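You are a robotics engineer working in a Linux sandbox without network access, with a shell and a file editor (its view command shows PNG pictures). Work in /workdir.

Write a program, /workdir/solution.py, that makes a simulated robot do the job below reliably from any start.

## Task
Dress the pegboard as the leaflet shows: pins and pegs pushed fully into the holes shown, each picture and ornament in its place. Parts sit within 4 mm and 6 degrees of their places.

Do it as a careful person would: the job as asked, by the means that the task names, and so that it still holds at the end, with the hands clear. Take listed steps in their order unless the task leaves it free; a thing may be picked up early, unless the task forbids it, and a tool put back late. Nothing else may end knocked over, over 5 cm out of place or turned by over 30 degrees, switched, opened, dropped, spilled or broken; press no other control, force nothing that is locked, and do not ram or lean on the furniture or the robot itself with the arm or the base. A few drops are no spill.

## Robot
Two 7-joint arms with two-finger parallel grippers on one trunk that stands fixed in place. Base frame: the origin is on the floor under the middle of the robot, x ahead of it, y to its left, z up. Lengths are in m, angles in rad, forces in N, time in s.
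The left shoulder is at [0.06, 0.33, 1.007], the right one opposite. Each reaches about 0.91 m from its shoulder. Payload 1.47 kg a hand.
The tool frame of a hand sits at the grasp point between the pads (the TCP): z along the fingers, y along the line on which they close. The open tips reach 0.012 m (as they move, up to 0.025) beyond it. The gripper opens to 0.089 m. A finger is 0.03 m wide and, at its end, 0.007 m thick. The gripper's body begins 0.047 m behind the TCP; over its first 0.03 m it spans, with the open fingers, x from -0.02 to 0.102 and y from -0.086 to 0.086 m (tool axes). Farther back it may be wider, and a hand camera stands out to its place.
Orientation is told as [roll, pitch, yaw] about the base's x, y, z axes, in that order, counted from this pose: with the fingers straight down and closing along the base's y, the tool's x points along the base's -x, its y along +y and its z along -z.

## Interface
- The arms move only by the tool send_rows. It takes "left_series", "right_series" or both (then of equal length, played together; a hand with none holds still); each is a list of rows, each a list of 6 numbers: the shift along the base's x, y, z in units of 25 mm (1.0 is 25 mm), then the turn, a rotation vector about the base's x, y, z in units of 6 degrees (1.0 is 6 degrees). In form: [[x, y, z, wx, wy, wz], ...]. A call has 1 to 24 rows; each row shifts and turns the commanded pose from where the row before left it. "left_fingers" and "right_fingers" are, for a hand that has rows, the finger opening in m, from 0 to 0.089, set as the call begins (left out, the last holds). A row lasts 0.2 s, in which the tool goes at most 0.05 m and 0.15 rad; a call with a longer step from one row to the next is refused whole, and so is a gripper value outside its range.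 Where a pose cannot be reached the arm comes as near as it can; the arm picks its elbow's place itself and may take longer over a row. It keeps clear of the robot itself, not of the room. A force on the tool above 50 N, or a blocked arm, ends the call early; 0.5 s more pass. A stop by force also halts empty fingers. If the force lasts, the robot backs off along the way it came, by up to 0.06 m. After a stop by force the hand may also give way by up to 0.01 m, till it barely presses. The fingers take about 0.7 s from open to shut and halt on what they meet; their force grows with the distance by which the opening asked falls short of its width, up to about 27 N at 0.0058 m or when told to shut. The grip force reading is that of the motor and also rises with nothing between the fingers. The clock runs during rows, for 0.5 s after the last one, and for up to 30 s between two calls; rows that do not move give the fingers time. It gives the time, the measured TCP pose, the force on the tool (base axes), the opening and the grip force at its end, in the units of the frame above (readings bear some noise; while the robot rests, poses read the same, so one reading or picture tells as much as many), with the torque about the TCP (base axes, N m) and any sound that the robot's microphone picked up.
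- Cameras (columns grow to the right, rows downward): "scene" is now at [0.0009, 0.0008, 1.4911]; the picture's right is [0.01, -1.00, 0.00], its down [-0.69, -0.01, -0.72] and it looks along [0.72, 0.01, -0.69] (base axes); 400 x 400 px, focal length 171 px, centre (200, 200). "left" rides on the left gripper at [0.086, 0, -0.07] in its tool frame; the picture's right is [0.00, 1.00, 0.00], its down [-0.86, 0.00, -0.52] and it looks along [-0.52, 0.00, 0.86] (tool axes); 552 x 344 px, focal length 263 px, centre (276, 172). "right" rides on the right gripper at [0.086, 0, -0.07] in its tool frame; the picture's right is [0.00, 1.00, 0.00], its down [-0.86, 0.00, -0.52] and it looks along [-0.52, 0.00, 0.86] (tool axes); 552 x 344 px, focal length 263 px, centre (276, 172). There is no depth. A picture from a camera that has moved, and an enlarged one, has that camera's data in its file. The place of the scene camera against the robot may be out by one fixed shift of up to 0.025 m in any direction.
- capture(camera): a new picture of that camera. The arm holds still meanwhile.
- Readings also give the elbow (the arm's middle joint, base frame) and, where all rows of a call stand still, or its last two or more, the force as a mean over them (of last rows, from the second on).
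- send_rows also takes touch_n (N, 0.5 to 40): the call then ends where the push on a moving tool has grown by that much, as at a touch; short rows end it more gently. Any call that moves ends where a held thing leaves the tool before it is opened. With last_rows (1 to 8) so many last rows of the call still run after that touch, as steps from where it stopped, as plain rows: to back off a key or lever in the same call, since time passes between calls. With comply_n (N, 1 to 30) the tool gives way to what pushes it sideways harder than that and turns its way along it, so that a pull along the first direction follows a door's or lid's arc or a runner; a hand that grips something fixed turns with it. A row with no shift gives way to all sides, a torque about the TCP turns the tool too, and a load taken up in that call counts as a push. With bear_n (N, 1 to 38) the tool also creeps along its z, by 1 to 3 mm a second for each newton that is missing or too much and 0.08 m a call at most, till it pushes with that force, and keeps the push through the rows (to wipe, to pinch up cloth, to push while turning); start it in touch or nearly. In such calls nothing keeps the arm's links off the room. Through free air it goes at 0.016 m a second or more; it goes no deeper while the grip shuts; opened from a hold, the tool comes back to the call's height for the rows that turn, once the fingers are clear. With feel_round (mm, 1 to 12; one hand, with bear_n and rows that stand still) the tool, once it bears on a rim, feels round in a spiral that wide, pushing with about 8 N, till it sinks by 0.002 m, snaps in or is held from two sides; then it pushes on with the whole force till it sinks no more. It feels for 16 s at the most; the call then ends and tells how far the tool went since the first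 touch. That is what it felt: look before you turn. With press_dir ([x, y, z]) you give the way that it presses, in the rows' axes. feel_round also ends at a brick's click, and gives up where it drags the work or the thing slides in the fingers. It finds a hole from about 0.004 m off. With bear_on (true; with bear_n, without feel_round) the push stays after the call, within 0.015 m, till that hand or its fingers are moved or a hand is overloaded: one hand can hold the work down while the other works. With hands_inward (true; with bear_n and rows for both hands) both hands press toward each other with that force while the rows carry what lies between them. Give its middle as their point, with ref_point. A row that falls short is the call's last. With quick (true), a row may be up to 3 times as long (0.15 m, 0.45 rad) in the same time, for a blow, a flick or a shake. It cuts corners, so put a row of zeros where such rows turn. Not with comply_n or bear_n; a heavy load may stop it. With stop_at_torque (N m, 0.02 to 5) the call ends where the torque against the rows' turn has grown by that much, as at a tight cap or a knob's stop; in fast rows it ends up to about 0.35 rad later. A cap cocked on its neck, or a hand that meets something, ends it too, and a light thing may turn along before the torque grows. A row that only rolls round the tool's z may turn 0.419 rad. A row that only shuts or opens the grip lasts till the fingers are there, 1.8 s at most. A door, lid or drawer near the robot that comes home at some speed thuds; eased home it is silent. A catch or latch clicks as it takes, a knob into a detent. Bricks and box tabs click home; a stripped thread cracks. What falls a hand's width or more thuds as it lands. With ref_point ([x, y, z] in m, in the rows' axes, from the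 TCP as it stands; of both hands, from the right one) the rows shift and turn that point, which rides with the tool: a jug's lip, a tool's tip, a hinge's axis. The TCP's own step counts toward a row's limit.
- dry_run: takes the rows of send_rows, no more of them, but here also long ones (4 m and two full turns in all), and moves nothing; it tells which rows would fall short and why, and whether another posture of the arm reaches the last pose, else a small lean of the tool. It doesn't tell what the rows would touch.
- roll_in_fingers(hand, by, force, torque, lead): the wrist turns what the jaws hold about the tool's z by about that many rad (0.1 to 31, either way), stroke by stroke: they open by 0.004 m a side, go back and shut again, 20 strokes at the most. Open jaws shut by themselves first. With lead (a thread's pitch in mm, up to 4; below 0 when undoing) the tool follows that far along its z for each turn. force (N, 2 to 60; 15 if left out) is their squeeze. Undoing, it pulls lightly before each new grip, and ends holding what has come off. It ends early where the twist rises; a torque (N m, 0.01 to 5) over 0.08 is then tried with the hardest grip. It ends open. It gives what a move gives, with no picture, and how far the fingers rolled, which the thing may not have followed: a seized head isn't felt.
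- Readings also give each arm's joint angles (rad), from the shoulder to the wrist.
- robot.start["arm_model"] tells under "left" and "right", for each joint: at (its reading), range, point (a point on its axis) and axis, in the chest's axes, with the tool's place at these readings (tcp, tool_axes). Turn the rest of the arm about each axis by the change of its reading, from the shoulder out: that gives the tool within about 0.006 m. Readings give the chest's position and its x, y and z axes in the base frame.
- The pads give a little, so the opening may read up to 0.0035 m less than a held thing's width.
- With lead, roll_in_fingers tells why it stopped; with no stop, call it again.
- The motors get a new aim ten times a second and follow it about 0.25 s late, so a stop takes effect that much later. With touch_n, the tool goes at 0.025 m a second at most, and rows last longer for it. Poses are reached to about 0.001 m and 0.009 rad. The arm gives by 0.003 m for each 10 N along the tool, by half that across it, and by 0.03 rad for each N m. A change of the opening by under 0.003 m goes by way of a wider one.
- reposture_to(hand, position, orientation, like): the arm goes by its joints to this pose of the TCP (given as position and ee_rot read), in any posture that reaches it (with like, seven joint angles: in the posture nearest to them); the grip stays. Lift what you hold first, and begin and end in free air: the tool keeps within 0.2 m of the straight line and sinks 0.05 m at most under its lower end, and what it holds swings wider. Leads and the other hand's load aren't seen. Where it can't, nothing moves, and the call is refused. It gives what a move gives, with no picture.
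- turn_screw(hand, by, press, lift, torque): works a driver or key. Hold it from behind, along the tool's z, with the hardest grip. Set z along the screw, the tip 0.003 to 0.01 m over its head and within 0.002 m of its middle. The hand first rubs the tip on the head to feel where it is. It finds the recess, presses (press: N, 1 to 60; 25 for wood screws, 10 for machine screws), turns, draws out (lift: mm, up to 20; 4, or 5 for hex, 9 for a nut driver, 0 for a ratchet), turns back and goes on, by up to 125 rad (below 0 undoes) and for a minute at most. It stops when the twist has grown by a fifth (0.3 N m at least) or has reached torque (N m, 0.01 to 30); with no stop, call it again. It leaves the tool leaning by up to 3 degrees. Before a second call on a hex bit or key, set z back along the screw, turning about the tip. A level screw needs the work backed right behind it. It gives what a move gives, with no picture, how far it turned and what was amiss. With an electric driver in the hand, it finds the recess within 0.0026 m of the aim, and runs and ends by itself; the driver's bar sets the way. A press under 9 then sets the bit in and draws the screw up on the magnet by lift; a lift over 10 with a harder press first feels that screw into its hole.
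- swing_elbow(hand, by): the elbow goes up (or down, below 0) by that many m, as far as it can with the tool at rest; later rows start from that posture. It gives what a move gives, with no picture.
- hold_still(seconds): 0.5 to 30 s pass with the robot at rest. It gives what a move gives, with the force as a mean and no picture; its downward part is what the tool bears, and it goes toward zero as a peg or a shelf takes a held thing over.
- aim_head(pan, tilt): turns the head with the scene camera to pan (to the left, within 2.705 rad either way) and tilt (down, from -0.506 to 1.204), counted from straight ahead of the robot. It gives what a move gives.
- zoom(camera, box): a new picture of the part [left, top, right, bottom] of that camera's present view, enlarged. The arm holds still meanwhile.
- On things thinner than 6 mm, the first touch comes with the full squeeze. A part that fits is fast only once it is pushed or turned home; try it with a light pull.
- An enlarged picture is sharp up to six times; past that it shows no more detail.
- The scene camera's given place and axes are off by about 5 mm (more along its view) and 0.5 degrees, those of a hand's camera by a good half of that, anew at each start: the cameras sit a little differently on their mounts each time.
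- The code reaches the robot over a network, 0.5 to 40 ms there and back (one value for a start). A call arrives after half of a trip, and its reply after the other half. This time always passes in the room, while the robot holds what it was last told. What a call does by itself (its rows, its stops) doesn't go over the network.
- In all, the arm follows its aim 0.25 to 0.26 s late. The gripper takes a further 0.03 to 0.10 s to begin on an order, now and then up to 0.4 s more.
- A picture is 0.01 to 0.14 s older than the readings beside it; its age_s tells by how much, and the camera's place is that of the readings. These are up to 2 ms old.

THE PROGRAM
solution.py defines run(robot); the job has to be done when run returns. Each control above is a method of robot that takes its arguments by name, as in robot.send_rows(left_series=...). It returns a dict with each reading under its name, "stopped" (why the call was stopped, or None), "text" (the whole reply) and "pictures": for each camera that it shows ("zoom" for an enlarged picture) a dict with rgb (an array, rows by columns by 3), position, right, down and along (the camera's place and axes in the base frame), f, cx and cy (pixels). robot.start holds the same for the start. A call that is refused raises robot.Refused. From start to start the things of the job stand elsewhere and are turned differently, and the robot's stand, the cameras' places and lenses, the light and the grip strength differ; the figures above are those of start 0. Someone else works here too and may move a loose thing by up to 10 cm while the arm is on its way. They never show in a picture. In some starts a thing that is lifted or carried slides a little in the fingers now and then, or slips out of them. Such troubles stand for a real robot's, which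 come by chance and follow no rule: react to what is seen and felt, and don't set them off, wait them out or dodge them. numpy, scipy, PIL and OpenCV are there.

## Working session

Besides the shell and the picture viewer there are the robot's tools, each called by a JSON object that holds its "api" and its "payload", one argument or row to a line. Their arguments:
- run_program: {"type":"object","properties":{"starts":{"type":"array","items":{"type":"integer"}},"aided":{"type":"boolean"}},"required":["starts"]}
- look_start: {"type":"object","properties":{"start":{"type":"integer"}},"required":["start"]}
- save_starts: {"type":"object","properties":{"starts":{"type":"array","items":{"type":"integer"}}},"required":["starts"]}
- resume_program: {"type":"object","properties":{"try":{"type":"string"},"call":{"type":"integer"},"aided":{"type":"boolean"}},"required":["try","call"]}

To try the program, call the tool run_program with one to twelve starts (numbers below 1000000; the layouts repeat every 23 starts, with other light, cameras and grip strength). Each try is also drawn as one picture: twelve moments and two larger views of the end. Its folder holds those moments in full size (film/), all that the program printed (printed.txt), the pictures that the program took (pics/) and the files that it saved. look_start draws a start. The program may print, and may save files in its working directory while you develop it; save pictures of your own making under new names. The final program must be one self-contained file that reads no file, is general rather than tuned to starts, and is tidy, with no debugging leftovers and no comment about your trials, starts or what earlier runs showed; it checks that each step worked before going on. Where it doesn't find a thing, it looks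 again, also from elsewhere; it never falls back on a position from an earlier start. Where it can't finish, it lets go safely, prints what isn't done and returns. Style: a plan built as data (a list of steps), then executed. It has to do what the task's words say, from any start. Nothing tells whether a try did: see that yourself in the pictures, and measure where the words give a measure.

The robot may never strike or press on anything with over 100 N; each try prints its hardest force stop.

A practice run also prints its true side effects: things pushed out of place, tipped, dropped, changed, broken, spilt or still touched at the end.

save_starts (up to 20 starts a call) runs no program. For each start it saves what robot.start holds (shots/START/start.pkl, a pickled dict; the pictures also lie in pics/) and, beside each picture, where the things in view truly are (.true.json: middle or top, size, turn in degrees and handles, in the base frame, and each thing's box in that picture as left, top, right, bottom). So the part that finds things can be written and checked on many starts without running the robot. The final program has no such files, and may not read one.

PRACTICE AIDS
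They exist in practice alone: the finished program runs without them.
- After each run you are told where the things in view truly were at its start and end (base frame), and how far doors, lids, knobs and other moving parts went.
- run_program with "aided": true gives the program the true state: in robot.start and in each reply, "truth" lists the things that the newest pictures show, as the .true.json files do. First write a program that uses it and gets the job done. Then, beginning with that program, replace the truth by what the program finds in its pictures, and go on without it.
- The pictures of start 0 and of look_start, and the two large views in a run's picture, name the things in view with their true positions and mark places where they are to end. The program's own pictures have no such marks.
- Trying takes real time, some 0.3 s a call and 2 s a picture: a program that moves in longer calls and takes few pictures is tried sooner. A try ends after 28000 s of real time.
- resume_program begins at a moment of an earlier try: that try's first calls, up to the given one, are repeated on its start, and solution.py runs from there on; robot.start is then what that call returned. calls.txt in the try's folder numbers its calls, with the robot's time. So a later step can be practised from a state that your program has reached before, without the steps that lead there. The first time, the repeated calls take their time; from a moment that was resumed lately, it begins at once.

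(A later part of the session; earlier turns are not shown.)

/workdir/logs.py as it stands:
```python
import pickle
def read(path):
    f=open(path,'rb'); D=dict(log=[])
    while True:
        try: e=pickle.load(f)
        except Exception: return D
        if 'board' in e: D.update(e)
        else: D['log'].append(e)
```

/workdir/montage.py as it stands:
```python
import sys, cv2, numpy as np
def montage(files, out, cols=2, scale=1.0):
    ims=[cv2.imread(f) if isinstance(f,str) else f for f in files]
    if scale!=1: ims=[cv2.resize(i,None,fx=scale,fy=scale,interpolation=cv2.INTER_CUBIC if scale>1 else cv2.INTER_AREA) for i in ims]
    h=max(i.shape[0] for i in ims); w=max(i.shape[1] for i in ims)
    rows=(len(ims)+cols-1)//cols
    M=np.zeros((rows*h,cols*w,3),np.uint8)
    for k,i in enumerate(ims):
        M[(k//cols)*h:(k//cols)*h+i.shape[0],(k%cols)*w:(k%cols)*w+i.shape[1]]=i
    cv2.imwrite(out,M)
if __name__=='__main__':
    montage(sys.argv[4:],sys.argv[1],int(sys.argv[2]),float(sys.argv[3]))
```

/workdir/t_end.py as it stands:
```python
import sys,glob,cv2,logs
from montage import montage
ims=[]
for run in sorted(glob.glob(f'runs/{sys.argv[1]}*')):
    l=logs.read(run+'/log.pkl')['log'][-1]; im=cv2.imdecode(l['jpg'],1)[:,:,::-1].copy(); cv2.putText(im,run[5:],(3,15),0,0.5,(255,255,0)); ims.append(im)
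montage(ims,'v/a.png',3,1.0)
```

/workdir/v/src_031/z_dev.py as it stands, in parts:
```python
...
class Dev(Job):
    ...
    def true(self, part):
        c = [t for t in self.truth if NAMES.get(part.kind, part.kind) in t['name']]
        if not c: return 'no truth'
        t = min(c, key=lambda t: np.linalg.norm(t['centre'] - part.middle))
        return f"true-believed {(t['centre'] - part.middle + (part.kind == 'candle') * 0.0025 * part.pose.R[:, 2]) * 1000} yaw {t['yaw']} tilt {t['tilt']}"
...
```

{"api": "run_program", "payload": {
  "starts": [17,18,19,20,21,22],
  "aided": false
}}

```text
start 17: the program ran to its end; ended at 1285 s after 914 calls; force stops 0; side effects: none; picture: runs/031_start17/film.png
truly, at the start (base frame, m): black shelf peg middle [0.605, -0.109, 0.794], turned -86.0 degrees; black shelf peg middle [0.609, -0.157, 0.794], turned -86.0 degrees; black shelf peg middle [0.612, -0.205, 0.794], turned -86.0 degrees; black shelf peg middle [0.616, -0.253, 0.794], turned -86.0 degrees; little oak shelf middle [0.56, 0.069, 0.749], turned -93.0 degrees; little oak shelf middle [0.646, 0.058, 0.749], turned -96.0 degrees; brass picture pin middle [0.656, 0.173, 0.766], turned -80.0 degrees; black-framed fern miniature middle [0.58, 0.465, 0.748], turned -98.0 degrees; brass picture pin middle [0.729, 0.088, 0.766], turned -107.0 degrees; gold-framed house miniature middle [0.589, 0.286, 0.748], turned -100.0 degrees; brass picture pin middle [0.758, -0.153, 0.766], turned -51.0 degrees; white-framed pear miniature middle [0.596, 0.203, 0.748], turned -90.0 degrees; brass picture pin middle [0.516, -0.336, 0.766], turned 142.0 degrees; red-framed boat miniature middle [0.649, 0.55, 0.748], turned -91.0 degrees; brass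 picture pin middle [0.689, -0.105, 0.766], turned -173.0 degrees; green-framed poppy miniature middle [0.601, 0.375, 0.748], turned -90.0 degrees
truly, at the end (base frame, m): black shelf peg middle [0.785, 0.065, 0.974], turned 93.0 degrees; black shelf peg middle [0.785, 0.196, 0.834], turned 88.0 degrees; black shelf peg middle [0.785, 0.325, 0.834], turned 87.0 degrees; black shelf peg middle [0.785, -0.065, 0.974], turned 90.0 degrees; little oak shelf middle [0.776, 0.261, 0.842], turned 90.0 degrees; little oak shelf middle [0.777, -0.001, 0.982], turned -90.0 degrees; brass picture pin middle [0.8, -0.065, 0.904], turned 87.0 degrees; black-framed fern miniature middle [0.797, 0.325, 1.0], turned -90.0 degrees; brass picture pin middle [0.8, 0.195, 1.044], turned 88.0 degrees; gold-framed house miniature middle [0.796, 0.195, 1.0], turned -90.0 degrees; brass picture pin middle [0.8, 0.325, 1.044], turned 87.0 degrees; white-framed pear miniature middle [0.796, 0.13, 0.943], turned -90.0 degrees; brass picture pin middle [0.8, 0.065, 0.904], turned -90.0 degrees; red-framed boat miniature middle [0.796, 0.065, 0.86], turned -89.0 degrees; brass picture pin middle [0.8, 0.13, 0.974], turned -89.0 degrees; green-framed poppy miniature middle [0.796, -0.065, 0.86], turned -90.0 degrees
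SETBACK the peg slipped out of the fingers
SETBACK the candle is not where it was
not done: []

start 18: the program ran to its end; ended at 1317 s after 925 calls; force stops 0; side effects: none; picture: runs/031_start18/film.png
truly, at the start (base frame, m): black shelf peg middle [0.612, -0.313, 0.794], turned -90.0 degrees; black shelf peg middle [0.612, -0.361, 0.794], turned -90.0 degrees; black shelf peg middle [0.612, -0.409, 0.794], turned -90.0 degrees; black shelf peg middle [0.612, -0.457, 0.794], turned -90.0 degrees; little oak shelf middle [0.579, -0.134, 0.749], turned -85.0 degrees; little oak shelf middle [0.665, -0.148, 0.749], turned -92.0 degrees; brass picture pin middle [0.531, -0.376, 0.766], turned 102.0 degrees; black-framed fern miniature middle [0.61, 0.275, 0.748], turned -87.0 degrees; brass picture pin middle [0.732, -0.075, 0.766], turned 174.0 degrees; gold-framed house miniature middle [0.595, 0.093, 0.748], turned -90.0 degrees; brass picture pin middle [0.681, -0.491, 0.766], turned -80.0 degrees; white-framed pear miniature middle [0.711, 0.007, 0.748], turned -89.0 degrees; brass picture pin middle [0.756, -0.159, 0.766], turned -47.0 degrees; red-framed boat miniature middle [0.598, 0.383, 0.748], turned -84.0 degrees; brass picture pin middle [0.521, -0.416, 0.766], turned -179.0 degrees; green-framed poppy miniature middle [0.631, 0.192, 0.748], turned -91.0 degrees
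truly, at the end (base frame, m): black shelf peg middle [0.785, 0.125, 0.834], turned 103.0 degrees; black shelf peg middle [0.785, -0.135, 0.974], turned 93.0 degrees; black shelf peg middle [0.785, -0.005, 0.834], turned 93.0 degrees; black shelf peg middle [0.785, -0.265, 0.974], turned 94.0 degrees; little oak shelf middle [0.777, -0.2, 0.982], turned -90.0 degrees; little oak shelf middle [0.777, 0.06, 0.842], turned 90.0 degrees; brass picture pin middle [0.8, -0.07, 0.974], turned -86.0 degrees; black-framed fern miniature middle [0.797, 0.126, 1.0], turned -90.0 degrees; brass picture pin middle [0.8, -0.005, 1.044], turned -93.0 degrees; gold-framed house miniature middle [0.796, -0.004, 1.0], turned -90.0 degrees; brass picture pin middle [0.8, -0.135, 0.904], turned 90.0 degrees; white-framed pear miniature middle [0.797, -0.07, 0.943], turned -90.0 degrees; brass picture pin middle [0.8, 0.125, 1.044], turned 88.0 degrees; red-framed boat miniature middle [0.797, -0.134, 0.86], turned -90.0 degrees; brass picture pin middle [0.8, -0.265, 0.905], turned 94.0 degrees; green-framed poppy miniature middle [0.797, -0.265, 0.86], turned -90.0 degrees
not done: []

start 19: the program ran to its end; ended at 1503 s after 955 calls; force stops 0; side effects: none; picture: runs/031_start19/film.png
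truly, at the start (base frame, m): black shelf peg middle [0.614, -0.127, 0.794], turned -87.0 degrees; black shelf peg middle [0.616, -0.175, 0.794], turned -87.0 degrees; black shelf peg middle [0.618, -0.222, 0.794], turned -87.0 degrees; black shelf peg middle [0.62, -0.27, 0.794], turned -87.0 degrees; little oak shelf middle [0.582, 0.058, 0.749], turned -100.0 degrees; little oak shelf middle [0.722, 0.097, 0.749], turned -90.0 degrees; brass picture pin middle [0.524, -0.271, 0.766], turned 121.0 degrees; black-framed fern miniature middle [0.598, 0.462, 0.748], turned -99.0 degrees; brass picture pin middle [0.699, -0.214, 0.766], turned 65.0 degrees; gold-framed house miniature middle [0.579, 0.298, 0.748], turned -94.0 degrees; brass picture pin middle [0.655, 0.071, 0.766], turned 50.0 degrees; white-framed pear miniature middle [0.576, 0.199, 0.748], turned -93.0 degrees; brass picture pin middle [0.66, -0.343, 0.766], turned -64.0 degrees; red-framed boat miniature middle [0.608, 0.576, 0.748], turned -74.0 degrees; brass picture pin middle [0.757, -0.219, 0.766], turned -140.0 degrees; green-framed poppy miniature middle [0.601, 0.375, 0.748], turned -90.0 degrees
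truly, at the end (base frame, m): black shelf peg middle [0.785, 0.065, 0.974], turned 91.0 degrees; black shelf peg middle [0.785, 0.196, 0.834], turned 89.0 degrees; black shelf peg middle [0.785, 0.326, 0.834], turned 88.0 degrees; black shelf peg middle [0.785, -0.064, 0.974], turned 90.0 degrees; little oak shelf middle [0.776, 0.26, 0.842], turned -90.0 degrees; little oak shelf middle [0.776, 0.001, 0.982], turned -90.0 degrees; brass picture pin middle [0.8, 0.195, 1.044], turned -94.0 degrees; black-framed fern miniature middle [0.796, 0.324, 1.0], turned -90.0 degrees; brass picture pin middle [0.8, 0.13, 0.975], turned 86.0 degrees; gold-framed house miniature middle [0.797, 0.196, 1.0], turned -90.0 degrees; brass picture pin middle [0.8, -0.065, 0.904], turned -90.0 degrees; white-framed pear miniature middle [0.796, 0.13, 0.943], turned -90.0 degrees; brass picture pin middle [0.8, 0.065, 0.904], turned 89.0 degrees; red-framed boat miniature middle [0.796, 0.065, 0.86], turned -90.0 degrees; brass picture pin middle [0.8, 0.325, 1.044], turned -93.0 degrees; green-framed poppy miniature middle [0.797, -0.064, 0.86], turned -90.0 degrees
SETBACK no clear way for the left arm
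not done: []

start 20: the program ran to its end; ended at 1124 s after 814 calls; force stops 0; side effects: none; picture: runs/031_start20/film.png
truly, at the start (base frame, m): black shelf peg middle [0.619, -0.195, 0.794], turned -85.0 degrees; black shelf peg middle [0.622, -0.243, 0.794], turned -85.0 degrees; black shelf peg middle [0.626, -0.291, 0.794], turned -85.0 degrees; black shelf peg middle [0.63, -0.339, 0.794], turned -85.0 degrees; little oak shelf middle [0.579, -0.036, 0.749], turned -91.0 degrees; little oak shelf middle [0.668, -0.04, 0.749], turned -90.0 degrees; brass picture pin middle [0.625, -0.414, 0.766], turned 104.0 degrees; black-framed fern miniature middle [0.59, 0.371, 0.748], turned -86.0 degrees; brass picture pin middle [0.73, -0.099, 0.766], turned -137.0 degrees; gold-framed house miniature middle [0.589, 0.194, 0.748], turned -96.0 degrees; brass picture pin middle [0.539, -0.158, 0.766], turned 90.0 degrees; white-framed pear miniature middle [0.647, 0.111, 0.748], turned -82.0 degrees; brass picture pin middle [0.687, -0.403, 0.766], turned -173.0 degrees; red-framed boat miniature middle [0.597, 0.491, 0.748], turned -115.0 degrees; brass picture pin middle [0.556, -0.338, 0.766], turned 28.0 degrees; green-framed poppy miniature middle [0.608, 0.284, 0.748], turned -86.0 degrees
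truly, at the end (base frame, m): black shelf peg middle [0.785, -0.165, 0.974], turned 25.0 degrees; black shelf peg middle [0.785, 0.095, 0.834], turned 92.0 degrees; black shelf peg middle [0.785, 0.225, 0.834], turned 87.0 degrees; black shelf peg middle [0.785, -0.035, 0.974], turned 91.0 degrees; little oak shelf middle [0.776, 0.16, 0.842], turned -90.0 degrees; little oak shelf middle [0.777, -0.1, 0.982], turned -90.0 degrees; brass picture pin middle [0.8, -0.035, 0.904], turned -89.0 degrees; black-framed fern miniature middle [0.796, 0.225, 1.0], turned -89.0 degrees; brass picture pin middle [0.8, 0.225, 1.044], turned 90.0 degrees; gold-framed house miniature middle [0.797, 0.096, 1.0], turned -90.0 degrees; brass picture pin middle [0.8, -0.165, 0.905], turned 95.0 degrees; white-framed pear miniature middle [0.797, 0.03, 0.943], turned -90.0 degrees; brass picture pin middle [0.8, 0.03, 0.974], turned -92.0 degrees; red-framed boat miniature middle [0.796, -0.034, 0.86], turned -90.0 degrees; brass picture pin middle [0.8, 0.095, 1.044], turned 88.0 degrees; green-framed poppy miniature middle [0.797, -0.166, 0.86], turned -90.0 degrees
not done: []

start 21: the program ran to its end; ended at 6523 s after 3020 calls; force stops 0; side effects: pb shelf1 on the floor; picture: runs/031_start21/film.png
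truly, at the start (base frame, m): black shelf peg middle [0.612, -0.213, 0.794], turned -90.0 degrees; black shelf peg middle [0.612, -0.261, 0.794], turned -90.0 degrees; black shelf peg middle [0.612, -0.309, 0.794], turned -90.0 degrees; black shelf peg middle [0.612, -0.357, 0.794], turned -90.0 degrees; little oak shelf middle [0.563, -0.053, 0.749], turned -90.0 degrees; little oak shelf middle [0.715, -0.021, 0.749], turned -96.0 degrees; brass picture pin middle [0.664, -0.409, 0.766], turned 68.0 degrees; black-framed fern miniature middle [0.594, 0.372, 0.748], turned -97.0 degrees; brass picture pin middle [0.719, -0.248, 0.766], turned -25.0 degrees; gold-framed house miniature middle [0.589, 0.185, 0.748], turned -95.0 degrees; brass picture pin middle [0.652, -0.09, 0.766], turned 34.0 degrees; white-framed pear miniature middle [0.614, 0.09, 0.748], turned -83.0 degrees; brass picture pin middle [0.517, -0.342, 0.766], turned 70.0 degrees; red-framed boat miniature middle [0.614, 0.463, 0.748], turned -87.0 degrees; brass picture pin middle [0.66, -0.368, 0.766], turned 160.0 degrees; green-framed poppy miniature middle [0.612, 0.291, 0.748], turned -89.0 degrees
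truly, at the end (base frame, m): black shelf peg middle [0.785, -0.165, 0.974], turned 91.0 degrees; black shelf peg middle [0.785, 0.095, 0.834], turned 97.0 degrees; black shelf peg middle [0.785, -0.035, 0.974], turned 91.0 degrees; black shelf peg middle [0.785, 0.224, 0.834], turned 86.0 degrees; little oak shelf middle [0.776, -0.101, 0.982], turned -90.0 degrees; brass picture pin middle [0.8, -0.035, 0.905], turned -86.0 degrees; black-framed fern miniature middle [0.797, 0.226, 1.0], turned -90.0 degrees; brass picture pin middle [0.8, 0.095, 1.044], turned 91.0 degrees; gold-framed house miniature middle [0.796, 0.094, 1.0], turned -90.0 degrees; brass picture pin middle [0.8, 0.03, 0.974], turned 88.0 degrees; white-framed pear miniature middle [0.796, 0.031, 0.943], turned -91.0 degrees; brass picture pin middle [0.8, -0.165, 0.905], turned -88.0 degrees; red-framed boat miniature middle [0.796, -0.034, 0.86], turned -90.0 degrees; brass picture pin middle [0.8, 0.225, 1.044], turned -89.0 degrees; green-framed poppy miniature middle [0.797, -0.166, 0.86], turned -90.0 degrees; little blue vase middle [0.712, 0.397, 0.77], turned 77.0 degrees
SETBACK the fingers did not close on the pear
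SETBACK the fern is not in its place
SETBACK no way to take a fern to its place
SETBACK the fern is not in its place
SETBACK the fern is not in its place
SETBACK the fern is not in its place
SETBACK the shelf slipped out of the fingers
SETBACK the shelf slipped out of the fingers
SETBACK the shelf does not go into its place
SETBACK the pin is not in its place
SETBACK the shelf is not where it was
SETBACK the shelf is not where it was
SETBACK the shelf is not where it was
SETBACK the shelf is not where it was
not done: ['shelf', 'vase', 'candle']

start 22: the program ran to its end; ended at 1310 s after 917 calls; force stops 0; side effects: none; picture: runs/031_start22/film.png
truly, at the start (base frame, m): black shelf peg middle [0.612, -0.313, 0.794], turned -90.0 degrees; black shelf peg middle [0.612, -0.361, 0.794], turned -90.0 degrees; black shelf peg middle [0.612, -0.409, 0.794], turned -90.0 degrees; black shelf peg middle [0.612, -0.457, 0.794], turned -90.0 degrees; little oak shelf middle [0.583, -0.149, 0.749], turned -87.0 degrees; little oak shelf middle [0.672, -0.135, 0.749], turned -96.0 degrees; brass picture pin middle [0.53, -0.371, 0.766], turned -157.0 degrees; black-framed fern miniature middle [0.592, 0.259, 0.748], turned -98.0 degrees; brass picture pin middle [0.752, -0.133, 0.766], turned 2.0 degrees; gold-framed house miniature middle [0.581, 0.083, 0.748], turned -95.0 degrees; brass picture pin middle [0.715, -0.493, 0.766], turned 6.0 degrees; white-framed pear miniature middle [0.596, 0.003, 0.748], turned -90.0 degrees; brass picture pin middle [0.735, -0.326, 0.766], turned -54.0 degrees; red-framed boat miniature middle [0.591, 0.37, 0.748], turned -78.0 degrees; brass picture pin middle [0.723, -0.456, 0.766], turned 38.0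 degrees; green-framed poppy miniature middle [0.602, 0.168, 0.748], turned -91.0 degrees
truly, at the end (base frame, m): black shelf peg middle [0.785, 0.125, 0.834], turned 92.0 degrees; black shelf peg middle [0.785, -0.135, 0.974], turned 91.0 degrees; black shelf peg middle [0.785, -0.005, 0.834], turned 94.0 degrees; black shelf peg middle [0.785, -0.265, 0.974], turned 94.0 degrees; little oak shelf middle [0.776, -0.2, 0.982], turned -90.0 degrees; little oak shelf middle [0.776, 0.059, 0.842], turned -90.0 degrees; brass picture pin middle [0.8, -0.265, 0.905], turned 92.0 degrees; black-framed fern miniature middle [0.796, 0.126, 1.0], turned -90.0 degrees; brass picture pin middle [0.8, 0.125, 1.045], turned 83.0 degrees; gold-framed house miniature middle [0.797, -0.004, 1.0], turned -90.0 degrees; brass picture pin middle [0.8, -0.005, 1.044], turned 87.0 degrees; white-framed pear miniature middle [0.796, -0.07, 0.943], turned -90.0 degrees; brass picture pin middle [0.8, -0.135, 0.904], turned 88.0 degrees; red-framed boat miniature middle [0.797, -0.136, 0.86], turned -90.0 degrees; brass picture pin middle [0.8, -0.07, 0.974], turned -78.0 degrees; green-framed poppy miniature middle [0.796, -0.266, 0.86], turned -90.0 degrees
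not done: []
```

```bash
cd /workdir && python odd.py 031 2>&1 | sed 's/ no truth//' | cut -c1-120 | head -150; python t_end.py 031
```

```text
== runs/031_start17
[145 207s] entered off [-21.5 0.1 0.5] F [0.2 -0.5 -0.9] w 13.7 pin
[148 211s] fit pin 0.0 -0.07 
[513 727s] stop send_rows stopped in row 7 (left hand): the held thing left the tool; th 
[513 729s] SETBACK the peg slipped out of the fingers 
[543 776s] SEEK peg 0.49 z [0.2 -0.1 1.] 
[600 867s] grip [-0.9 -0 3.9] [-0 4.2 0.] 0.73 shelf
[602 867s] grip [-0.9 -0 3.8] [-0 4.3 0.] 0.73 shelf
[729 1060s] pick candle [-0.4 -0.7 0.] share 0.02 
[729 1060s] SETBACK the candle is not where it was 
[762 1109s] SEEK candle 0.56 z [-0 -0 1.] 
end offsets: 
== runs/031_start18
[355 517s] SHIFT poppy -0.195 -0.14 
[672 1005s] fit shelf -0.13 -0.07 
[782 1152s] SHIFT jar -0.175 -0.07 
end offsets: 
== runs/031_start19
[560 840s] DRAG shelf -0.13 -0.07 
[604 926s] SEEK shelf 0.73 z [0 0 1.] 
[636 1016s] SEEK cactus 0.32 z [0 -0 1.] 
[643 1057s] SEEK cactus 0.14 z [0.9 -0.2 -0.3] 
[653 1098s] SEEK cactus 0.12 z [1 0.1 0.2] 
[823 1350s] SETBACK no clear way for the left arm 
[935 1476s] AGAIN cactus 
end offsets: 
== runs/031_start20
end offsets: 
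== runs/031_start21
[82 133s] entered off [-20.8 0.9 -1.6] F [-1.1 0.1 -0.3] w 14.1 pin
[85 137s] fit pin -0.195 -0.14 
[210 303s] pick pin [-0.8 -0.9 0.] share 0.3 
[258 367s] SETBACK the fingers did not close on the pear 
[292 430s] SEEK pear 0.61 z [1 0.2 0.] 
[350 529s] held 39.6 fern
[353 533s] fit fern 0.195 0.0 
[356 534s] grip [-6.5 -0 2.6] [0 -1.5 0.] 0.59 fern
[358 534s] grip [-6.5 -0 2.5] [-0 -1.5 0.] 0.63 fern
[359 546s] fit fern 0.195 0.0 
[373 561s] placed fern [1.6 0.5 3.1] share 0.61 
[373 561s] AGAIN fern 
[379 578s] placed fern [0.9 -0.4 3.4] share 0.55 
[477 727s] BACK fern 0.195 0.0 
[511 773s] sound heard: thud, thud 
[514 777s] placed fern [1.5 0.4 0.9] share 0.07 
[514 777s] AGAIN fern 
[520 793s] placed fern [-1.5 0.6 -0.2] share 0.07 
[524 796s] placed fern [-1.6 -0.8 0.1] share 0.04 
[524 796s] SETBACK the fern is not in its place 
[579 907s] SEEK fern 0.47 z [0.2 1 -0.] 
[579 907s] SETBACK no way to take a fern to its place 
[602 960s] DRAG fern 0.195 0.0 
[642 1064s] SEEK fern 0.42 z [0.2 1 -0.] 
[673 1126s] sound heard: thud, thud 
[676 1130s] placed fern [-0.6 1.6 1.2] share 0.11 
[676 1130s] AGAIN fern 
[683 1149s] placed fern [-0.7 0.2 -0.5] share 0.07 
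[687 1153s] placed fern [-1.8 -0.6 0.3] share 0.04 
[687 1153s] SETBACK the fern is not in its place 
[724 1223s] SEEK fern 0.55 z [0.6 -0.8 0.] 
[753 1272s] sound heard: thud 
[756 1276s] placed fern [-0.1 1.5 -0.2] share 0.12 
[756 1276s] AGAIN fern 
[762 1294s] placed fern [-0.5 -0.1 -1.] share 0.07 
[766 1297s] placed fern [-0.6 -0.8 1.] share 0.05 
[766 1297s] SETBACK the fern is not in its place 
[817 1434s] SEEK fern 0.51 z [-0.9 -0.4 0.2] 
[817 1434s] SHIFT fern 0.195 0.0 
[916 1611s] sound heard: thud 
[919 1615s] placed fern [0.5 -0.6 -1.3] share 0.06 
[919 1615s] AGAIN fern 
[926 1632s] placed fern [-0.9 -0.7 -0.8] share 0.06 
[930 1636s] placed fern [-1.4 -0.6 0.5] share 0.04 
[930 1636s] SETBACK the fern is not in its place 
[981 1769s] SEEK fern 0.47 z [-0 -0 1.] 
[1075 1907s] entered off [-21.5 1.3 -0.1] F [0.6 -0.6 -1.] w 11.2 peg
[1078 1910s] fit peg 0.065 -0.21 
[1139 1996s] stop send_rows stopped in row 8 (left hand): the held thing left the tool; 
[1139 1998s] SETBACK the shelf slipped out of the fingers 
[1171 2047s] SEEK shelf 0.71 z [0 0 1.] 
[1203 2150s] SEEK fern 0.43 z [-0 0 1.] 
[1254 2230s] DRAG shelf 0.13 -0.21 
[1295 2311s] SEEK shelf 0.68 z [0 0 1.] 
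[1330 2414s] SEEK fern 0.44 z [-0 0 1.] 
[1330 2414s] DRAG shelf 0.13 -0.21 
[1372 2505s] SEEK shelf 0.71 z [0 -0 1.] 
[1402 2602s] SEEK fern 0.43 z [-0 0 1.] 
[1415 2628s] stop send_rows stopped in row 8 (right hand): the held thing left the tool; 
[1415 2630s] SETBACK the shelf slipped out of the fingers 
[1450 2685s] SEEK shelf 0.71 z [0 -0 1.] 
[1482 2787s] SEEK fern 0.45 z [-0 0 1.] 
[1528 2862s] fit shelf 0.13 -0.21 
[1589 2924s] SETBACK the shelf does not go into its place 
[1653 3082s] SEEK shelf 0.0 z [-0.4 0 0.9] 
[1663 3130s] SEEK shelf 0.0 z [-0.4 -0 0.9] 
[1673 3177s] SEEK shelf 0.22 z [-0 -0.1 1.] 
[1702 3274s] SEEK fern 0.42 z [-0 0 1.] 
[1702 3274s] SURVEY missing {'shelf': 1} 
[1780 3380s] placed pin [-4.1 0.2 -0.6] share 0.06 
[1810 3395s] AGAIN pin 
[1816 3411s] placed pin [-3 0.1 -0.7] share 0.08 
[1820 3415s] placed pin [-2.5 0.5 -0.9] share 0.09 
[1820 3415s] SETBACK the pin is not in its place 
[1873 3542s] SEEK shelf 0.0 z [-0.4 0 0.9] 
[1883 3582s] SEEK shelf 0.0 z [0.4 -0 -0.9] 
[1918 3682s] SEEK fern 0.42 z [-0 0 1.] 
[1926 3702s] SEEK pin 0.57 z [1 0.1 -0.] 
[1926 3702s] SURVEY missing {'shelf': 1} 
[1926 3702s] AGAIN cactus 
[1983 3852s] SEEK shelf 0.0 z [-0.4 -0 0.9] 
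[1993 3899s] SEEK shelf 0.0 z [-0.4 0 0.9] 
[2003 3947s] SEEK shelf 0.0 z [-0.4 -0 0.9] 
[2038 4048s] SEEK fern 0.41 z [-0 -0 1.] 
[2038 4048s] SURVEY missing {'shelf': 1} 
[2087 4137s] DRAG fern 0.195 0.0 
[2095 4158s] sound heard: thud 
[2129 4213s] SEEK block 0.91 z [0 -0 1.] 
[2162 4316s] SEEK shelf 0.0 z [-0.4 -0 0.9] 
[2172 4363s] SEEK shelf 0.0 z [-0.4 0 0.9] 
[2182 4403s] SEEK shelf 0.0 z [0.4 0 -0.9] 
[2192 4428s] SEEK fern 0.52 z [-1 -0 0.] 
[2192 4428s] SURVEY missing {'shelf': 1} 
[2192 4428s] SHIFT fern 0.195 0.0 
[2269 4602s] SEEK shelf 0.26 z [0.1 -0 1.] 
[2279 4650s] SEEK shelf 0.0 z [-0.4 0 0.9] 
[2289 4698s] SEEK shelf 0.28 z [-0 0 1.] 
[2295 4715s] pick fern [0.2 -0.1 0.] share 0.37 
[2297 4717s] sound heard: thud 
[2355 4808s] pick shelf [3 0.3 0.] share 0.44 
[2357 4810s] pick shelf [0 0.3 0.] share 0.22 
[2360 4816s] SETBACK the shelf is not where it was 
[2410 4933s] SEEK shelf 0.0 z [-0.4 -0 0.9] 
[2420 4981s] SEEK shelf 0.28 z [0 0 -1.] 
[2430 5021s] SEEK shelf 0.0 z [-0.4 0 0.9] 
[2436 5037s] pick shelf [2.6 0.8 0.] share 0.41 
[2439 5040s] pick shelf [-0.5 -0.4 0.] share 0.16 
[2443 5046s] SETBACK the shelf is not where it was 
[2494 5166s] SEEK shelf 0.21 z [-0.1 0 -1.] 
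[2504 5214s] SEEK shelf 0.0 z [-0.4 0 0.9] 
[2514 5262s] SURVEY missing {'shelf': 1} 
[2565 5390s] SEEK shelf 0.0 z [-0.4 0 0.9] 
[2575 5437s] SEEK shelf 0.0 z [-0.4 -0 0.9] 
[2586 5488s] SEEK shelf 0.29 z [0.2 0 1.] 
[2586 5488s] DRAG shelf 0.13 -0.21 
[2592 5506s] pick shelf [5.8 -2 0.] share 0.33 
[2595 5511s] pick shelf [0.2 0.6 0.] share 0.24 
[2600 5520s] SETBACK the shelf is not where it was 
[2650 5636s] SEEK shelf 0.0 z [-0.4 0 0.9] 
[2660 5681s] SEEK shelf 0.22 z [-0 -0 1.] 
[2671 5725s] SEEK shelf 0.1 z [-1 -0.1 -0.] 
```

View /workdir/v/a.png

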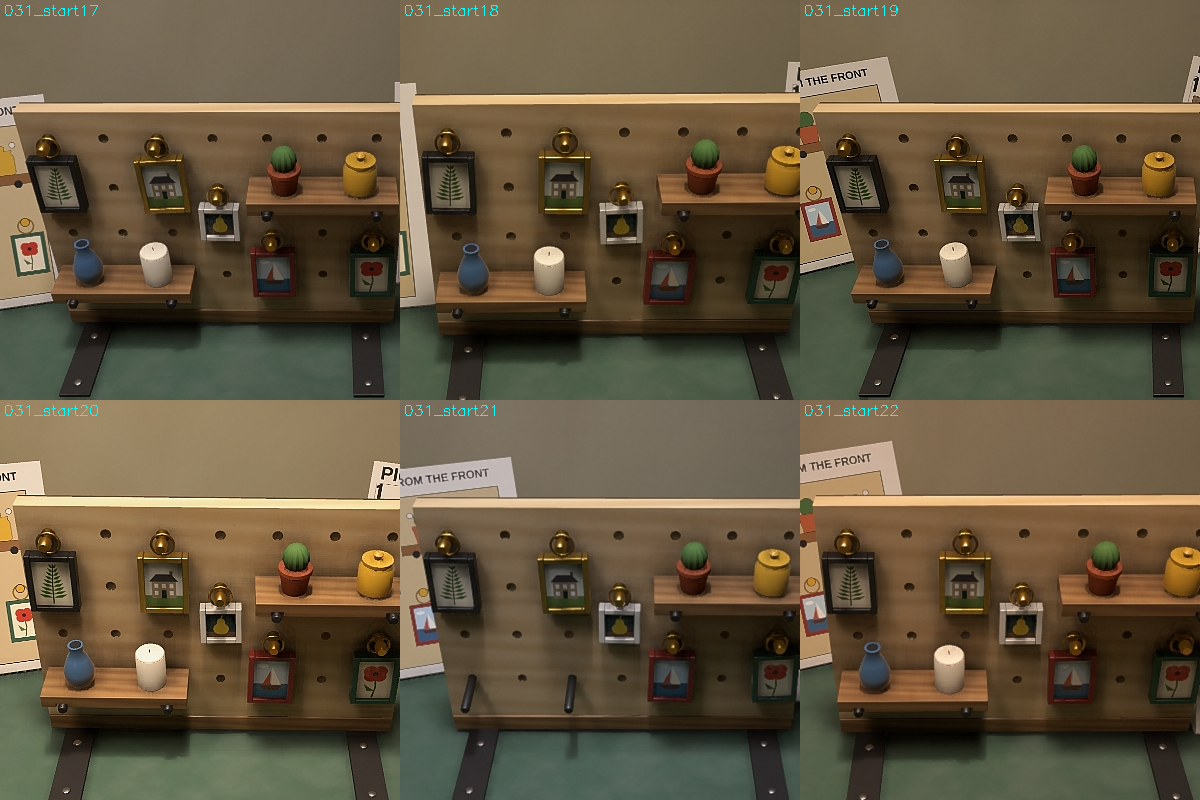

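```bash
cd /workdir && wc -l src/*.py && cat src/e_job.py
```

```text
   147 src/a_head.py
   170 src/b_kin.py
   252 src/b_shapes.py
   128 src/c_view.py
   397 src/c_zfit.py
   237 src/d_arm.py
   222 src/e_eyes.py
   423 src/e_job.py
   253 src/e_plan.py
    10 src/f_run.py
    38 src/x_base.py
    27 src/x_chaos.py
    59 src/x_collect.py
    45 src/x_drop.py
    43 src/x_kin.py
    71 src/z_dev.py
  2522 total
# ---------------------------------------------------------------------------------------------- doing the steps

# For each action: the kind that bears the part, how far the part may be found shifted and turned from its
# place, and the offsets up to which it is left as it is (all along the board's axes).
Check = namedtuple("Check", "support shifts turns limits")
CHECKS = {
    "push in": Check(None, (0.014, 0.002, 0.002), (0, 0.06, 0.06), (0.0015, 0.003, 0.003)),
    "hang": Check("pin", (0.012, 0.006, 0.006), (0.12, 0.08, 0), (0.0025, 0.0022, 0.0022)),
    "lay on": Check("peg", (0.01, 0.008, 0.002), (0.02, 0.03, 0.06), (0.002, 0.0024, 0.002)),
    "stand": Check("shelf", (0.012, 0.012, 0.003), (0, 0, 0), (0.0018, 0.0018, 0.003)),
}
AIMS = np.array([(0, 0, 0)] * 3 + [(0, 0, 1), (0, 1, 0), (0, 0, -1), (0, -1, 0)]) * 0.001
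NOTABLE_SLIDE = 0.005
SEEN, PLAIN = 0.4, 0.55  # shares of a part's outline that lie on edges


class Job(Planner):
    """Makes the moves for each step and checks them."""

    # -- taking and leaving

    def hover(self, reach, tool):
        reach.arm.fingers(reach.opening)
        reach.arm.travel(reach.q)
        reach.arm.move(backed(tool))

    def locate(self, reach, part):
        """Hover over a part on the table and measure it; one that shows poorly is looked at from aside too."""
        arm, tool, room = reach.arm, part.pose @ reach.grasp.pose, self.room(without=part)
        arm.other.park()
        self.hover(reach, tool)
        views, ways = [self.picture(arm.side)], on_table(part.shape, part.pose, 0.005)
        pose, share = measure(part.shape, part.pose, views, ways, room)
        self.note("pick", part, pose, share)
        if SEEN / 2 < share < PLAIN:
            self.watch(arm, part.middle, (0.2, 0.28))
            views.append(self.picture(arm.side, part.middle + 0.07 * AROUND))
            pose, share = measure(part.shape, part.pose, views, ways, room)
            self.note("pick", part, pose, share)
            self.hover(reach, tool)
        if share < SEEN:
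            self.parts.remove(part)
            self.mistakes.append(part)
            raise Setback(f"the {part.kind} is not where it was")
        part.pose = pose

    def grip(self, arm, part, grasp):
        """Go in from hovering and close the fingers on a part."""
        tool = part.pose @ grasp.pose
        arm.move(backed(tool, 0.03), exact=True)
        if arm.feel(tool.p - arm.pose.p, 5):
            self.mishaps.append(tool)
            raise Setback(f"the hand met something on its way to the {part.kind}")
        arm.move(tool, exact=True)
        width = arm.fingers(0)
        self.note("width", width, grasp.width)
        if not -0.0035 < width - grasp.width < (0.0015 if grasp.cost < AWKWARD else 0.0055):
            self.mishaps.append(tool)
            arm.fingers(grasp.width + 0.008)
            raise Setback(f"the fingers did not close on the {part.kind}")
        grip = arm.pose.inv @ part.pose
        arm.load, arm.grip, arm.grasp = part, grip.shifted(-grip(grasp.pose.p)[1] * Y), grasp._replace(width=width)

    def pick(self, part, reach):
        arm, part.pose = reach.arm, reach.pose
        self.locate(reach, part)
        self.grip(arm, part, reach.grasp)
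        for pose in map(arm.pose.shifted, reach.way):
            arm.move(pose, stride=0.012)

    def measure_grip(self, arm):
        """Look with both hands at how the part sits in the fingers; return how far it has slid."""
        part, axes, room = arm.load, arm.pose.R.T, self.screens(arm.load)
        pad, ways = arm.pose((0, 0, tip_depth(arm.opening) - 0.008)), freedom(0.01 * axes[[0, 2]], [0.16 * axes[1]])
        pose, share = measure(part.shape, part.pose, self.close_ups(part, 0.015), ways, room)
        self.note("grip", arm.pose.inv @ part.pose, arm.pose.inv @ pose, share)
        if share < PLAIN or part.miss(pose) > NOTABLE_SLIDE:
            views = self.close_ups(part, 0.04)
            guesses = [Pose(pad + slide * axes[2], turn(pivot * axes[1])) @ part.pose.shifted(-pad)
                       for pivot in np.arange(-1.5, 1.6, 0.25) for slide in (0, 0.012)]
            pose, share = max((fit_edges(part.shape, guess, views, ways, room) for guess in [pose, *guesses]),
                              key=lambda fit: fit[1] - min(20 * part.miss(fit[0]), 0.08))
            self.note("grip", arm.pose.inv @ part.pose, arm.pose.inv @ pose, share)
        if share < SEEN:
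            return 0
        slid, part.pose, arm.grip = part.miss(pose), pose, arm.pose.inv @ pose
        return slid

    def grip_held(self, arm):
        """Whether the part still shows in the fingers as it was last measured."""
        part, ways = arm.load, freedom(0.002 * np.eye(3), 0.04 * np.eye(3))
        share = fit_edges(part.shape, part.pose, self.close_ups(part, 0.015), ways, self.screens(part))[1]
        self.note("held", share / 10)
        return share > SEEN

    def bring(self, arm, pose, **options):
        """Move the held part straight to a pose."""
        arm.move(pose @ arm.grip.inv, **options)

    def let_go(self, arm, opening):
        arm.load = None
        arm.fingers(opening)
        arm.move(backed(arm.pose), stride=0.012)

    def put_down(self, step, put=None):
        """Set the held part down on the table, as planned or on any free spot."""
        for _ in range(4):
            arm, grasp = self.holder()
            part = arm.load
            put = put or self.plan_put_aside(arm, part, grasp, step)
            if put is None:
                break
            arm.other.park()
            arm.travel(put.q)
            self.watch(arm.other, put.pose(part.shape.middle) + LIFT / 2 * Z)
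            if self.measure_grip(arm) < NOTABLE_SLIDE:
                self.bring(arm, put.pose.shifted(0.012 * Z), stride=0.012)
                arm.feel(-0.016 * Z, 2.5, 0.002)
                self.let_go(arm, put.opening)
                part.pose = settled(part.shape, part.pose, self.table.p[2])
                return
            put = None
        raise Setback(f"the {part.kind} cannot be set down")

    def hand_over(self, give, take):
        giver, taker, part = give.arm, take.arm, give.arm.load
        taker.park()
        giver.travel(give.q)
        giver.move(give.pose @ give.grasp.pose)
        self.hover(take, part.pose @ take.grasp.pose)
        if self.measure_grip(giver) > NOTABLE_SLIDE:
            return
        self.grip(taker, part, take.grasp)
        self.let_go(giver, give.opening)
        giver.park()

    def drag(self, part, reach, shift):
        arm = reach.arm
        self.locate(reach._replace(opening=reach.grasp.width), part)
        arm.move((part.pose @ reach.grasp.pose).shifted(0.008 * Z), stride=0.012)
        arm.feel(-0.016 * Z, 3, 0.002)
        arm.send(arm.rows_to(arm.pose.shifted(shift), 0.006), bear_n=8, press_dir=[0, 0, -1])
        self.note("dragged", arm)
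        arm.move(backed(arm.pose))

    def holder(self):
        """The arm that holds a part, and its grasp as it is now."""
        return next(((arm, arm.grasp._replace(pose=arm.grip.inv)) for arm in self.arms if arm.load), (None, None))

    def fetch(self, step, may_wait):
        """Get a part for a step into a hand; one that can't be used from where it lies waits or is moved first."""
        for _ in range(5):
            parts = self.loose(step.kind)
            if not parts:
                return False
            if plan := self.plan_fetch(step, parts):
                self.note("plan", step, plan[1])
                self.pick(*plan)
                return True
            if may_wait:
                return False
            if plan := self.plan_shift(step, parts) or self.plan_clearing(step, parts):
                self.note("shift", step._replace(kind=plan[0].kind), plan[1])
                self.pick(*plan[:2])
                self.put_down(step, plan[2])
            elif plan := self.plan_drag(step, parts):
                self.note("drag", step, plan[1])
                self.drag(*plan)
            else:
                break
            self.survey()
        raise Setback(f"no way to take a {step.kind} to its place")

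    # -- the four actions; each begins a little short of the part's place and tells whether it felt right

    def offset(self, part, step):
        """How far a part is from a step's place, along the board's axes."""
        return (part.middle - self.place_of(step)(part.shape.middle)) @ self.board.R

    def push_in(self, arm, step):
        entered = not arm.feel(self.board.R @ (0.011, 0, 0), 8, 0.002) or self.offset(arm.load, step)[0] > -0.018
        self.note("entered", arm)
        if entered:
            arm.feel(self.board.R @ (0.004 - self.offset(arm.load, step)[0], 0, 0), 12)
            self.note("pushed", arm)
        return self.offset(arm.load, step)[0] > -0.012

    def hang(self, arm, step):
        arm.feel(self.board.R @ (0.034, 0, 0), 3, 0.003)
        self.note("threaded", arm)
        if self.offset(arm.load, step)[0] < -0.003:
            return False
        arm.feel(-0.009 * Z - self.board.R @ (0.0005, 0, 0), 2, 0.0015)
        self.note("lowered", arm)
        return True

    def lay_on(self, arm, step):
        arm.feel(-0.015 * Z, 2.5, 0.0015)
        self.note("lowered", arm)
        if self.offset(arm.load, step)[2] > 0.003:
            return False
        arm.feel(self.board.R @ (0.007, 0, 0), 5, 0.001)
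        self.note("pushed", arm)
        return True

    def stand(self, arm, step):
        touched = arm.feel(-0.009 * Z, 2, 0.001)
        self.note("lowered", arm)
        return touched

    # -- one step

    def carry(self, step):
        """Take the held part to the front of its place, by way of the other hand if need be."""
        for _ in range(4):
            arm, grasp = self.holder()
            part = arm.load
            if part.kind == "peg" and grasp.pose.p[2] < part.shape.middle[2]:
                arm.grip = arm.grip @ part.shape.twins[16]
                arm, grasp = self.holder()
            if fit := self.plan_fit(arm, part, grasp, step):
                if np.linalg.norm(arm.q - fit.q) > 1:
                    arm.other.park()
                arm.travel(fit.q)
                return fit
            if not (meeting := self.plan_handover(arm, part, grasp, step)):
                break
            self.note("meet", step, *meeting)
            self.hand_over(*meeting)
        raise Setback(f"the {step.kind} cannot be fitted as it is held")

    def fit_in(self, step):
        """Do a step's action with the held part, measuring anew and repeating until it feels right."""
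        for aim in AIMS:
            fit = self.carry(step)
            self.note("fit", step, fit)
            arm, part = fit.arm, fit.arm.load
            first, second = [fit.pose.shifted(self.board.R @ (offset + aim)) for offset in WAYS_IN[step.action]]
            self.bring(arm, first)
            self.watch(arm.other, fit.pose(part.shape.middle) - 0.02 * X)
            if self.measure_grip(arm) < NOTABLE_SLIDE:
                self.bring(arm, second, exact=True, stride=0.012)
                tool = arm.pose
                if getattr(self, step.action.replace(" ", "_"))(arm, step) and self.grip_held(arm):
                    part.step, short = step, self.offset(part, step)[0] < -CHECKS[step.action].limits[0]
                    self.let_go(arm, fit.opening)
                    part.pose = self.place_of(step)
                    if short and step.action == "push in":
                        self.press_home(part)
                    return part
                arm.move(tool, stride=0.008)
                arm.move(tool.shifted(first.p - second.p), stride=0.012)
        raise Setback(f"the {step.kind} does not go into its place")

    def press_home(self, part):
        """Push on the head of a pin or peg with the shut fingertips."""
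        presses = [press for arm in self.arms if (press := self.plan_press(arm, part))]
        if not presses:
            raise Setback(f"no way to press the {part.kind} home")
        press = min(presses, key=lambda press: press.cost)
        arm, tool = press.arm, press.pose @ press.grasp.pose
        arm.other.park()
        self.hover(press._replace(opening=0), tool)
        arm.move(backed(tool, 0.005))
        arm.feel(self.board.R @ (HOLE_DEPTH, 0, 0), 15)
        self.note("pressed", arm)
        arm.move(backed(arm.pose), WIDE_OPEN / 2, stride=0.012)
        self.watch(arm.other, part.middle)
        part.pose = self.place_of(part.step)

    def take_back(self, part):
        """Grip a part that is not quite in its place and draw it back the way it came."""
        step = part.step
        if not (fit := self.can_fit(step, part)):
            raise Setback(f"no way to set the {part.kind} right")
        self.note("back", step, fit)
        arm, part.pose = fit.arm, part.pose @ self.place_of(step).inv @ fit.pose
        arm.other.park()
        self.hover(fit, part.pose @ fit.grasp.pose)
        self.grip(arm, part, fit.grasp)
        part.step, (first, second) = None, np.array(WAYS_IN[step.action]) @ self.board.R.T
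        for pose in map(arm.pose.shifted, (second * Z, second, first)):
            arm.move(pose, stride=0.006)

    def measure_placed(self, part):
        """A placed part as both hands' cameras now show it, or None if they don't."""
        check, axes = CHECKS[part.step.action], self.board.R.T
        ways = freedom(np.diag(check.shifts) @ axes, np.diag(check.turns) @ axes)
        pose, share = measure(part.shape, part.pose, self.close_ups(part, 0.015), ways[ways.any(1)], self.screens(part))
        self.note("placed", part, pose, share)
        seen = Part(part.kind, pose, part.step)
        if part.step.action != "stand":
            seen.pose = pose.shifted(-max(self.offset(seen, part.step)[0], 0) * axes[0])
        return seen if share > SEEN else None

    def looks_right(self, part):
        seen = self.measure_placed(part)
        if self.is_home(seen):
            part.pose = seen.pose
        return self.is_home(seen)

    def look_again(self, part):
        """Measure a placed part from other places; one that does not show from these either is forgotten."""
        for arm in self.arms:
            arm.park()
        for rises in ((0.05, 0.13), (0.2, 0.13)):
            for arm in self.arms:
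                self.watch(arm, part.middle - 0.04 * X, rises)
            if seen := self.measure_placed(part):
                part.pose = seen.pose
                return
        self.parts.remove(part)
        raise Setback(f"the {part.kind} is not in its place")

    def part_at(self, step):
        return next((part for part in self.parts if part.step is step), None)

    def is_home(self, part, slack=1):
        return bool(part and (abs(self.offset(part, part.step)) < slack * np.array(CHECKS[part.step.action].limits)).all()
                    and part.pose.gap(self.place_of(part.step))[1] < 0.09)

    def do(self, step, may_wait):
        part = self.part_at(step)
        if part and step.action == "push in":
            self.press_home(part)
        else:
            if part:
                self.take_back(part)
            elif not self.fetch(step, may_wait):
                return
            part = self.fit_in(step)
        if not self.looks_right(part):
            self.look_again(part)

    def regroup(self, step):
        """Draw back from whatever the hands are near, set down what they hold, and look at the table again."""
        for attempt in range(4):
            try:
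                for arm in self.arms:
                    if self.room(arm).clearance([arm.pose], arm.balls()).min() < 0.015 * (1 + attempt):
                        arm.move(backed(arm.pose, 0.04), stride=0.012)
                if self.holder()[0]:
                    self.put_down(step)
                return self.survey()
            except Setback as setback:
                self.note("SETBACK", setback)
            if attempt >= 1 and (arm := self.holder()[0]):
                with contextlib.suppress(Setback):
                    self.lower_and_let_go(arm)
        raise Setback("the hands cannot get clear")

    def is_due(self, step, slack):
        """Whether a step is not yet done and can be worked on: its bearers are there, and its shelf is bare."""
        laden = step.action == "lay on" and any(step in supports(part.step) for part in self.parts if part.step)
        return not self.is_home(self.part_at(step), slack) and all(map(self.part_at, supports(step))) and not laden

    def attempt(self, step, action, *arguments):
        try:
            action(*arguments)
        except Setback as setback:
            self.note("SETBACK", setback)
            self.regroup(step)

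    def work(self, steps):
        """Do the steps of one stage, coming back to those that had to wait or went wrong."""
        for turn_number in range(6):
            if turn_number == 2 and {step.kind for step in steps} & set(missing(self.parts)):
                self.attempt(steps[0], self.survey)
            for step in steps:
                if self.is_due(step, 1 if turn_number < 3 else 1.3):
                    self.attempt(step, self.do, step, turn_number == 0)

    def review(self):
        """Measure all placed parts again, with a hand looking from each side."""
        doubtful = []
        for side in (1, -1):
            for arm in self.arms:
                arm.park()
            for arm in self.arms:
                self.watch(arm, self.board((-0.12, 0.11 * side, -0.14)), (0.05, 0.13) if arm.outward == side else (0.22, 0.13))
            doubtful += [part for part in self.parts
                         if part.step and (part.step.y >= 0) == (side > 0) and not self.looks_right(part)]
        for part in doubtful:
            self.attempt(part.step, self.look_again, part)

    def undone(self):
        return [step for step in PLAN if not self.is_home(self.part_at(step), 1.3)]

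    def dress(self):
        """Do the plan stage by stage, look it over, and do again what is amiss for as long as that helps."""
        self.find_board()
        left = PLAN
        for _ in range(4):
            self.attempt(PLAN[0], self.survey)
            for _, stage in itertools.groupby(PLAN, key=lambda step: step.stage):
                self.work(list(stage))
            self.attempt(PLAN[0], self.review)
            if self.undone() in ([], left):
                break
            left, self.mishaps = self.undone(), []

    def lower_and_let_go(self, arm):
        """The last resort for a held part: over the table's front, down until it touches, and open."""
        front = self.table((TABLE_FRONT + 0.08, 0, 0))[0]
        arm.feel(min(front - arm.load.middle[0], 0) * X, 5)
        arm.feel((self.table.p[2] - arm.pose.p[2]) * Z, 3)
        self.let_go(arm, arm.opening + 0.01)

    def finish(self):
        """Leave the hands empty and clear."""
        for arm in self.arms:
            with contextlib.suppress(Setback):
                if arm.load:
                    self.lower_and_let_go(arm)
                arm.park()


def supports(step):
    """The steps whose parts bear the part of a step."""
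    return [other for other in PLAN if other.kind == CHECKS[step.action].support
            and abs(other.y - step.y) < 0.07 and abs(other.z - step.z) < 0.02]
```

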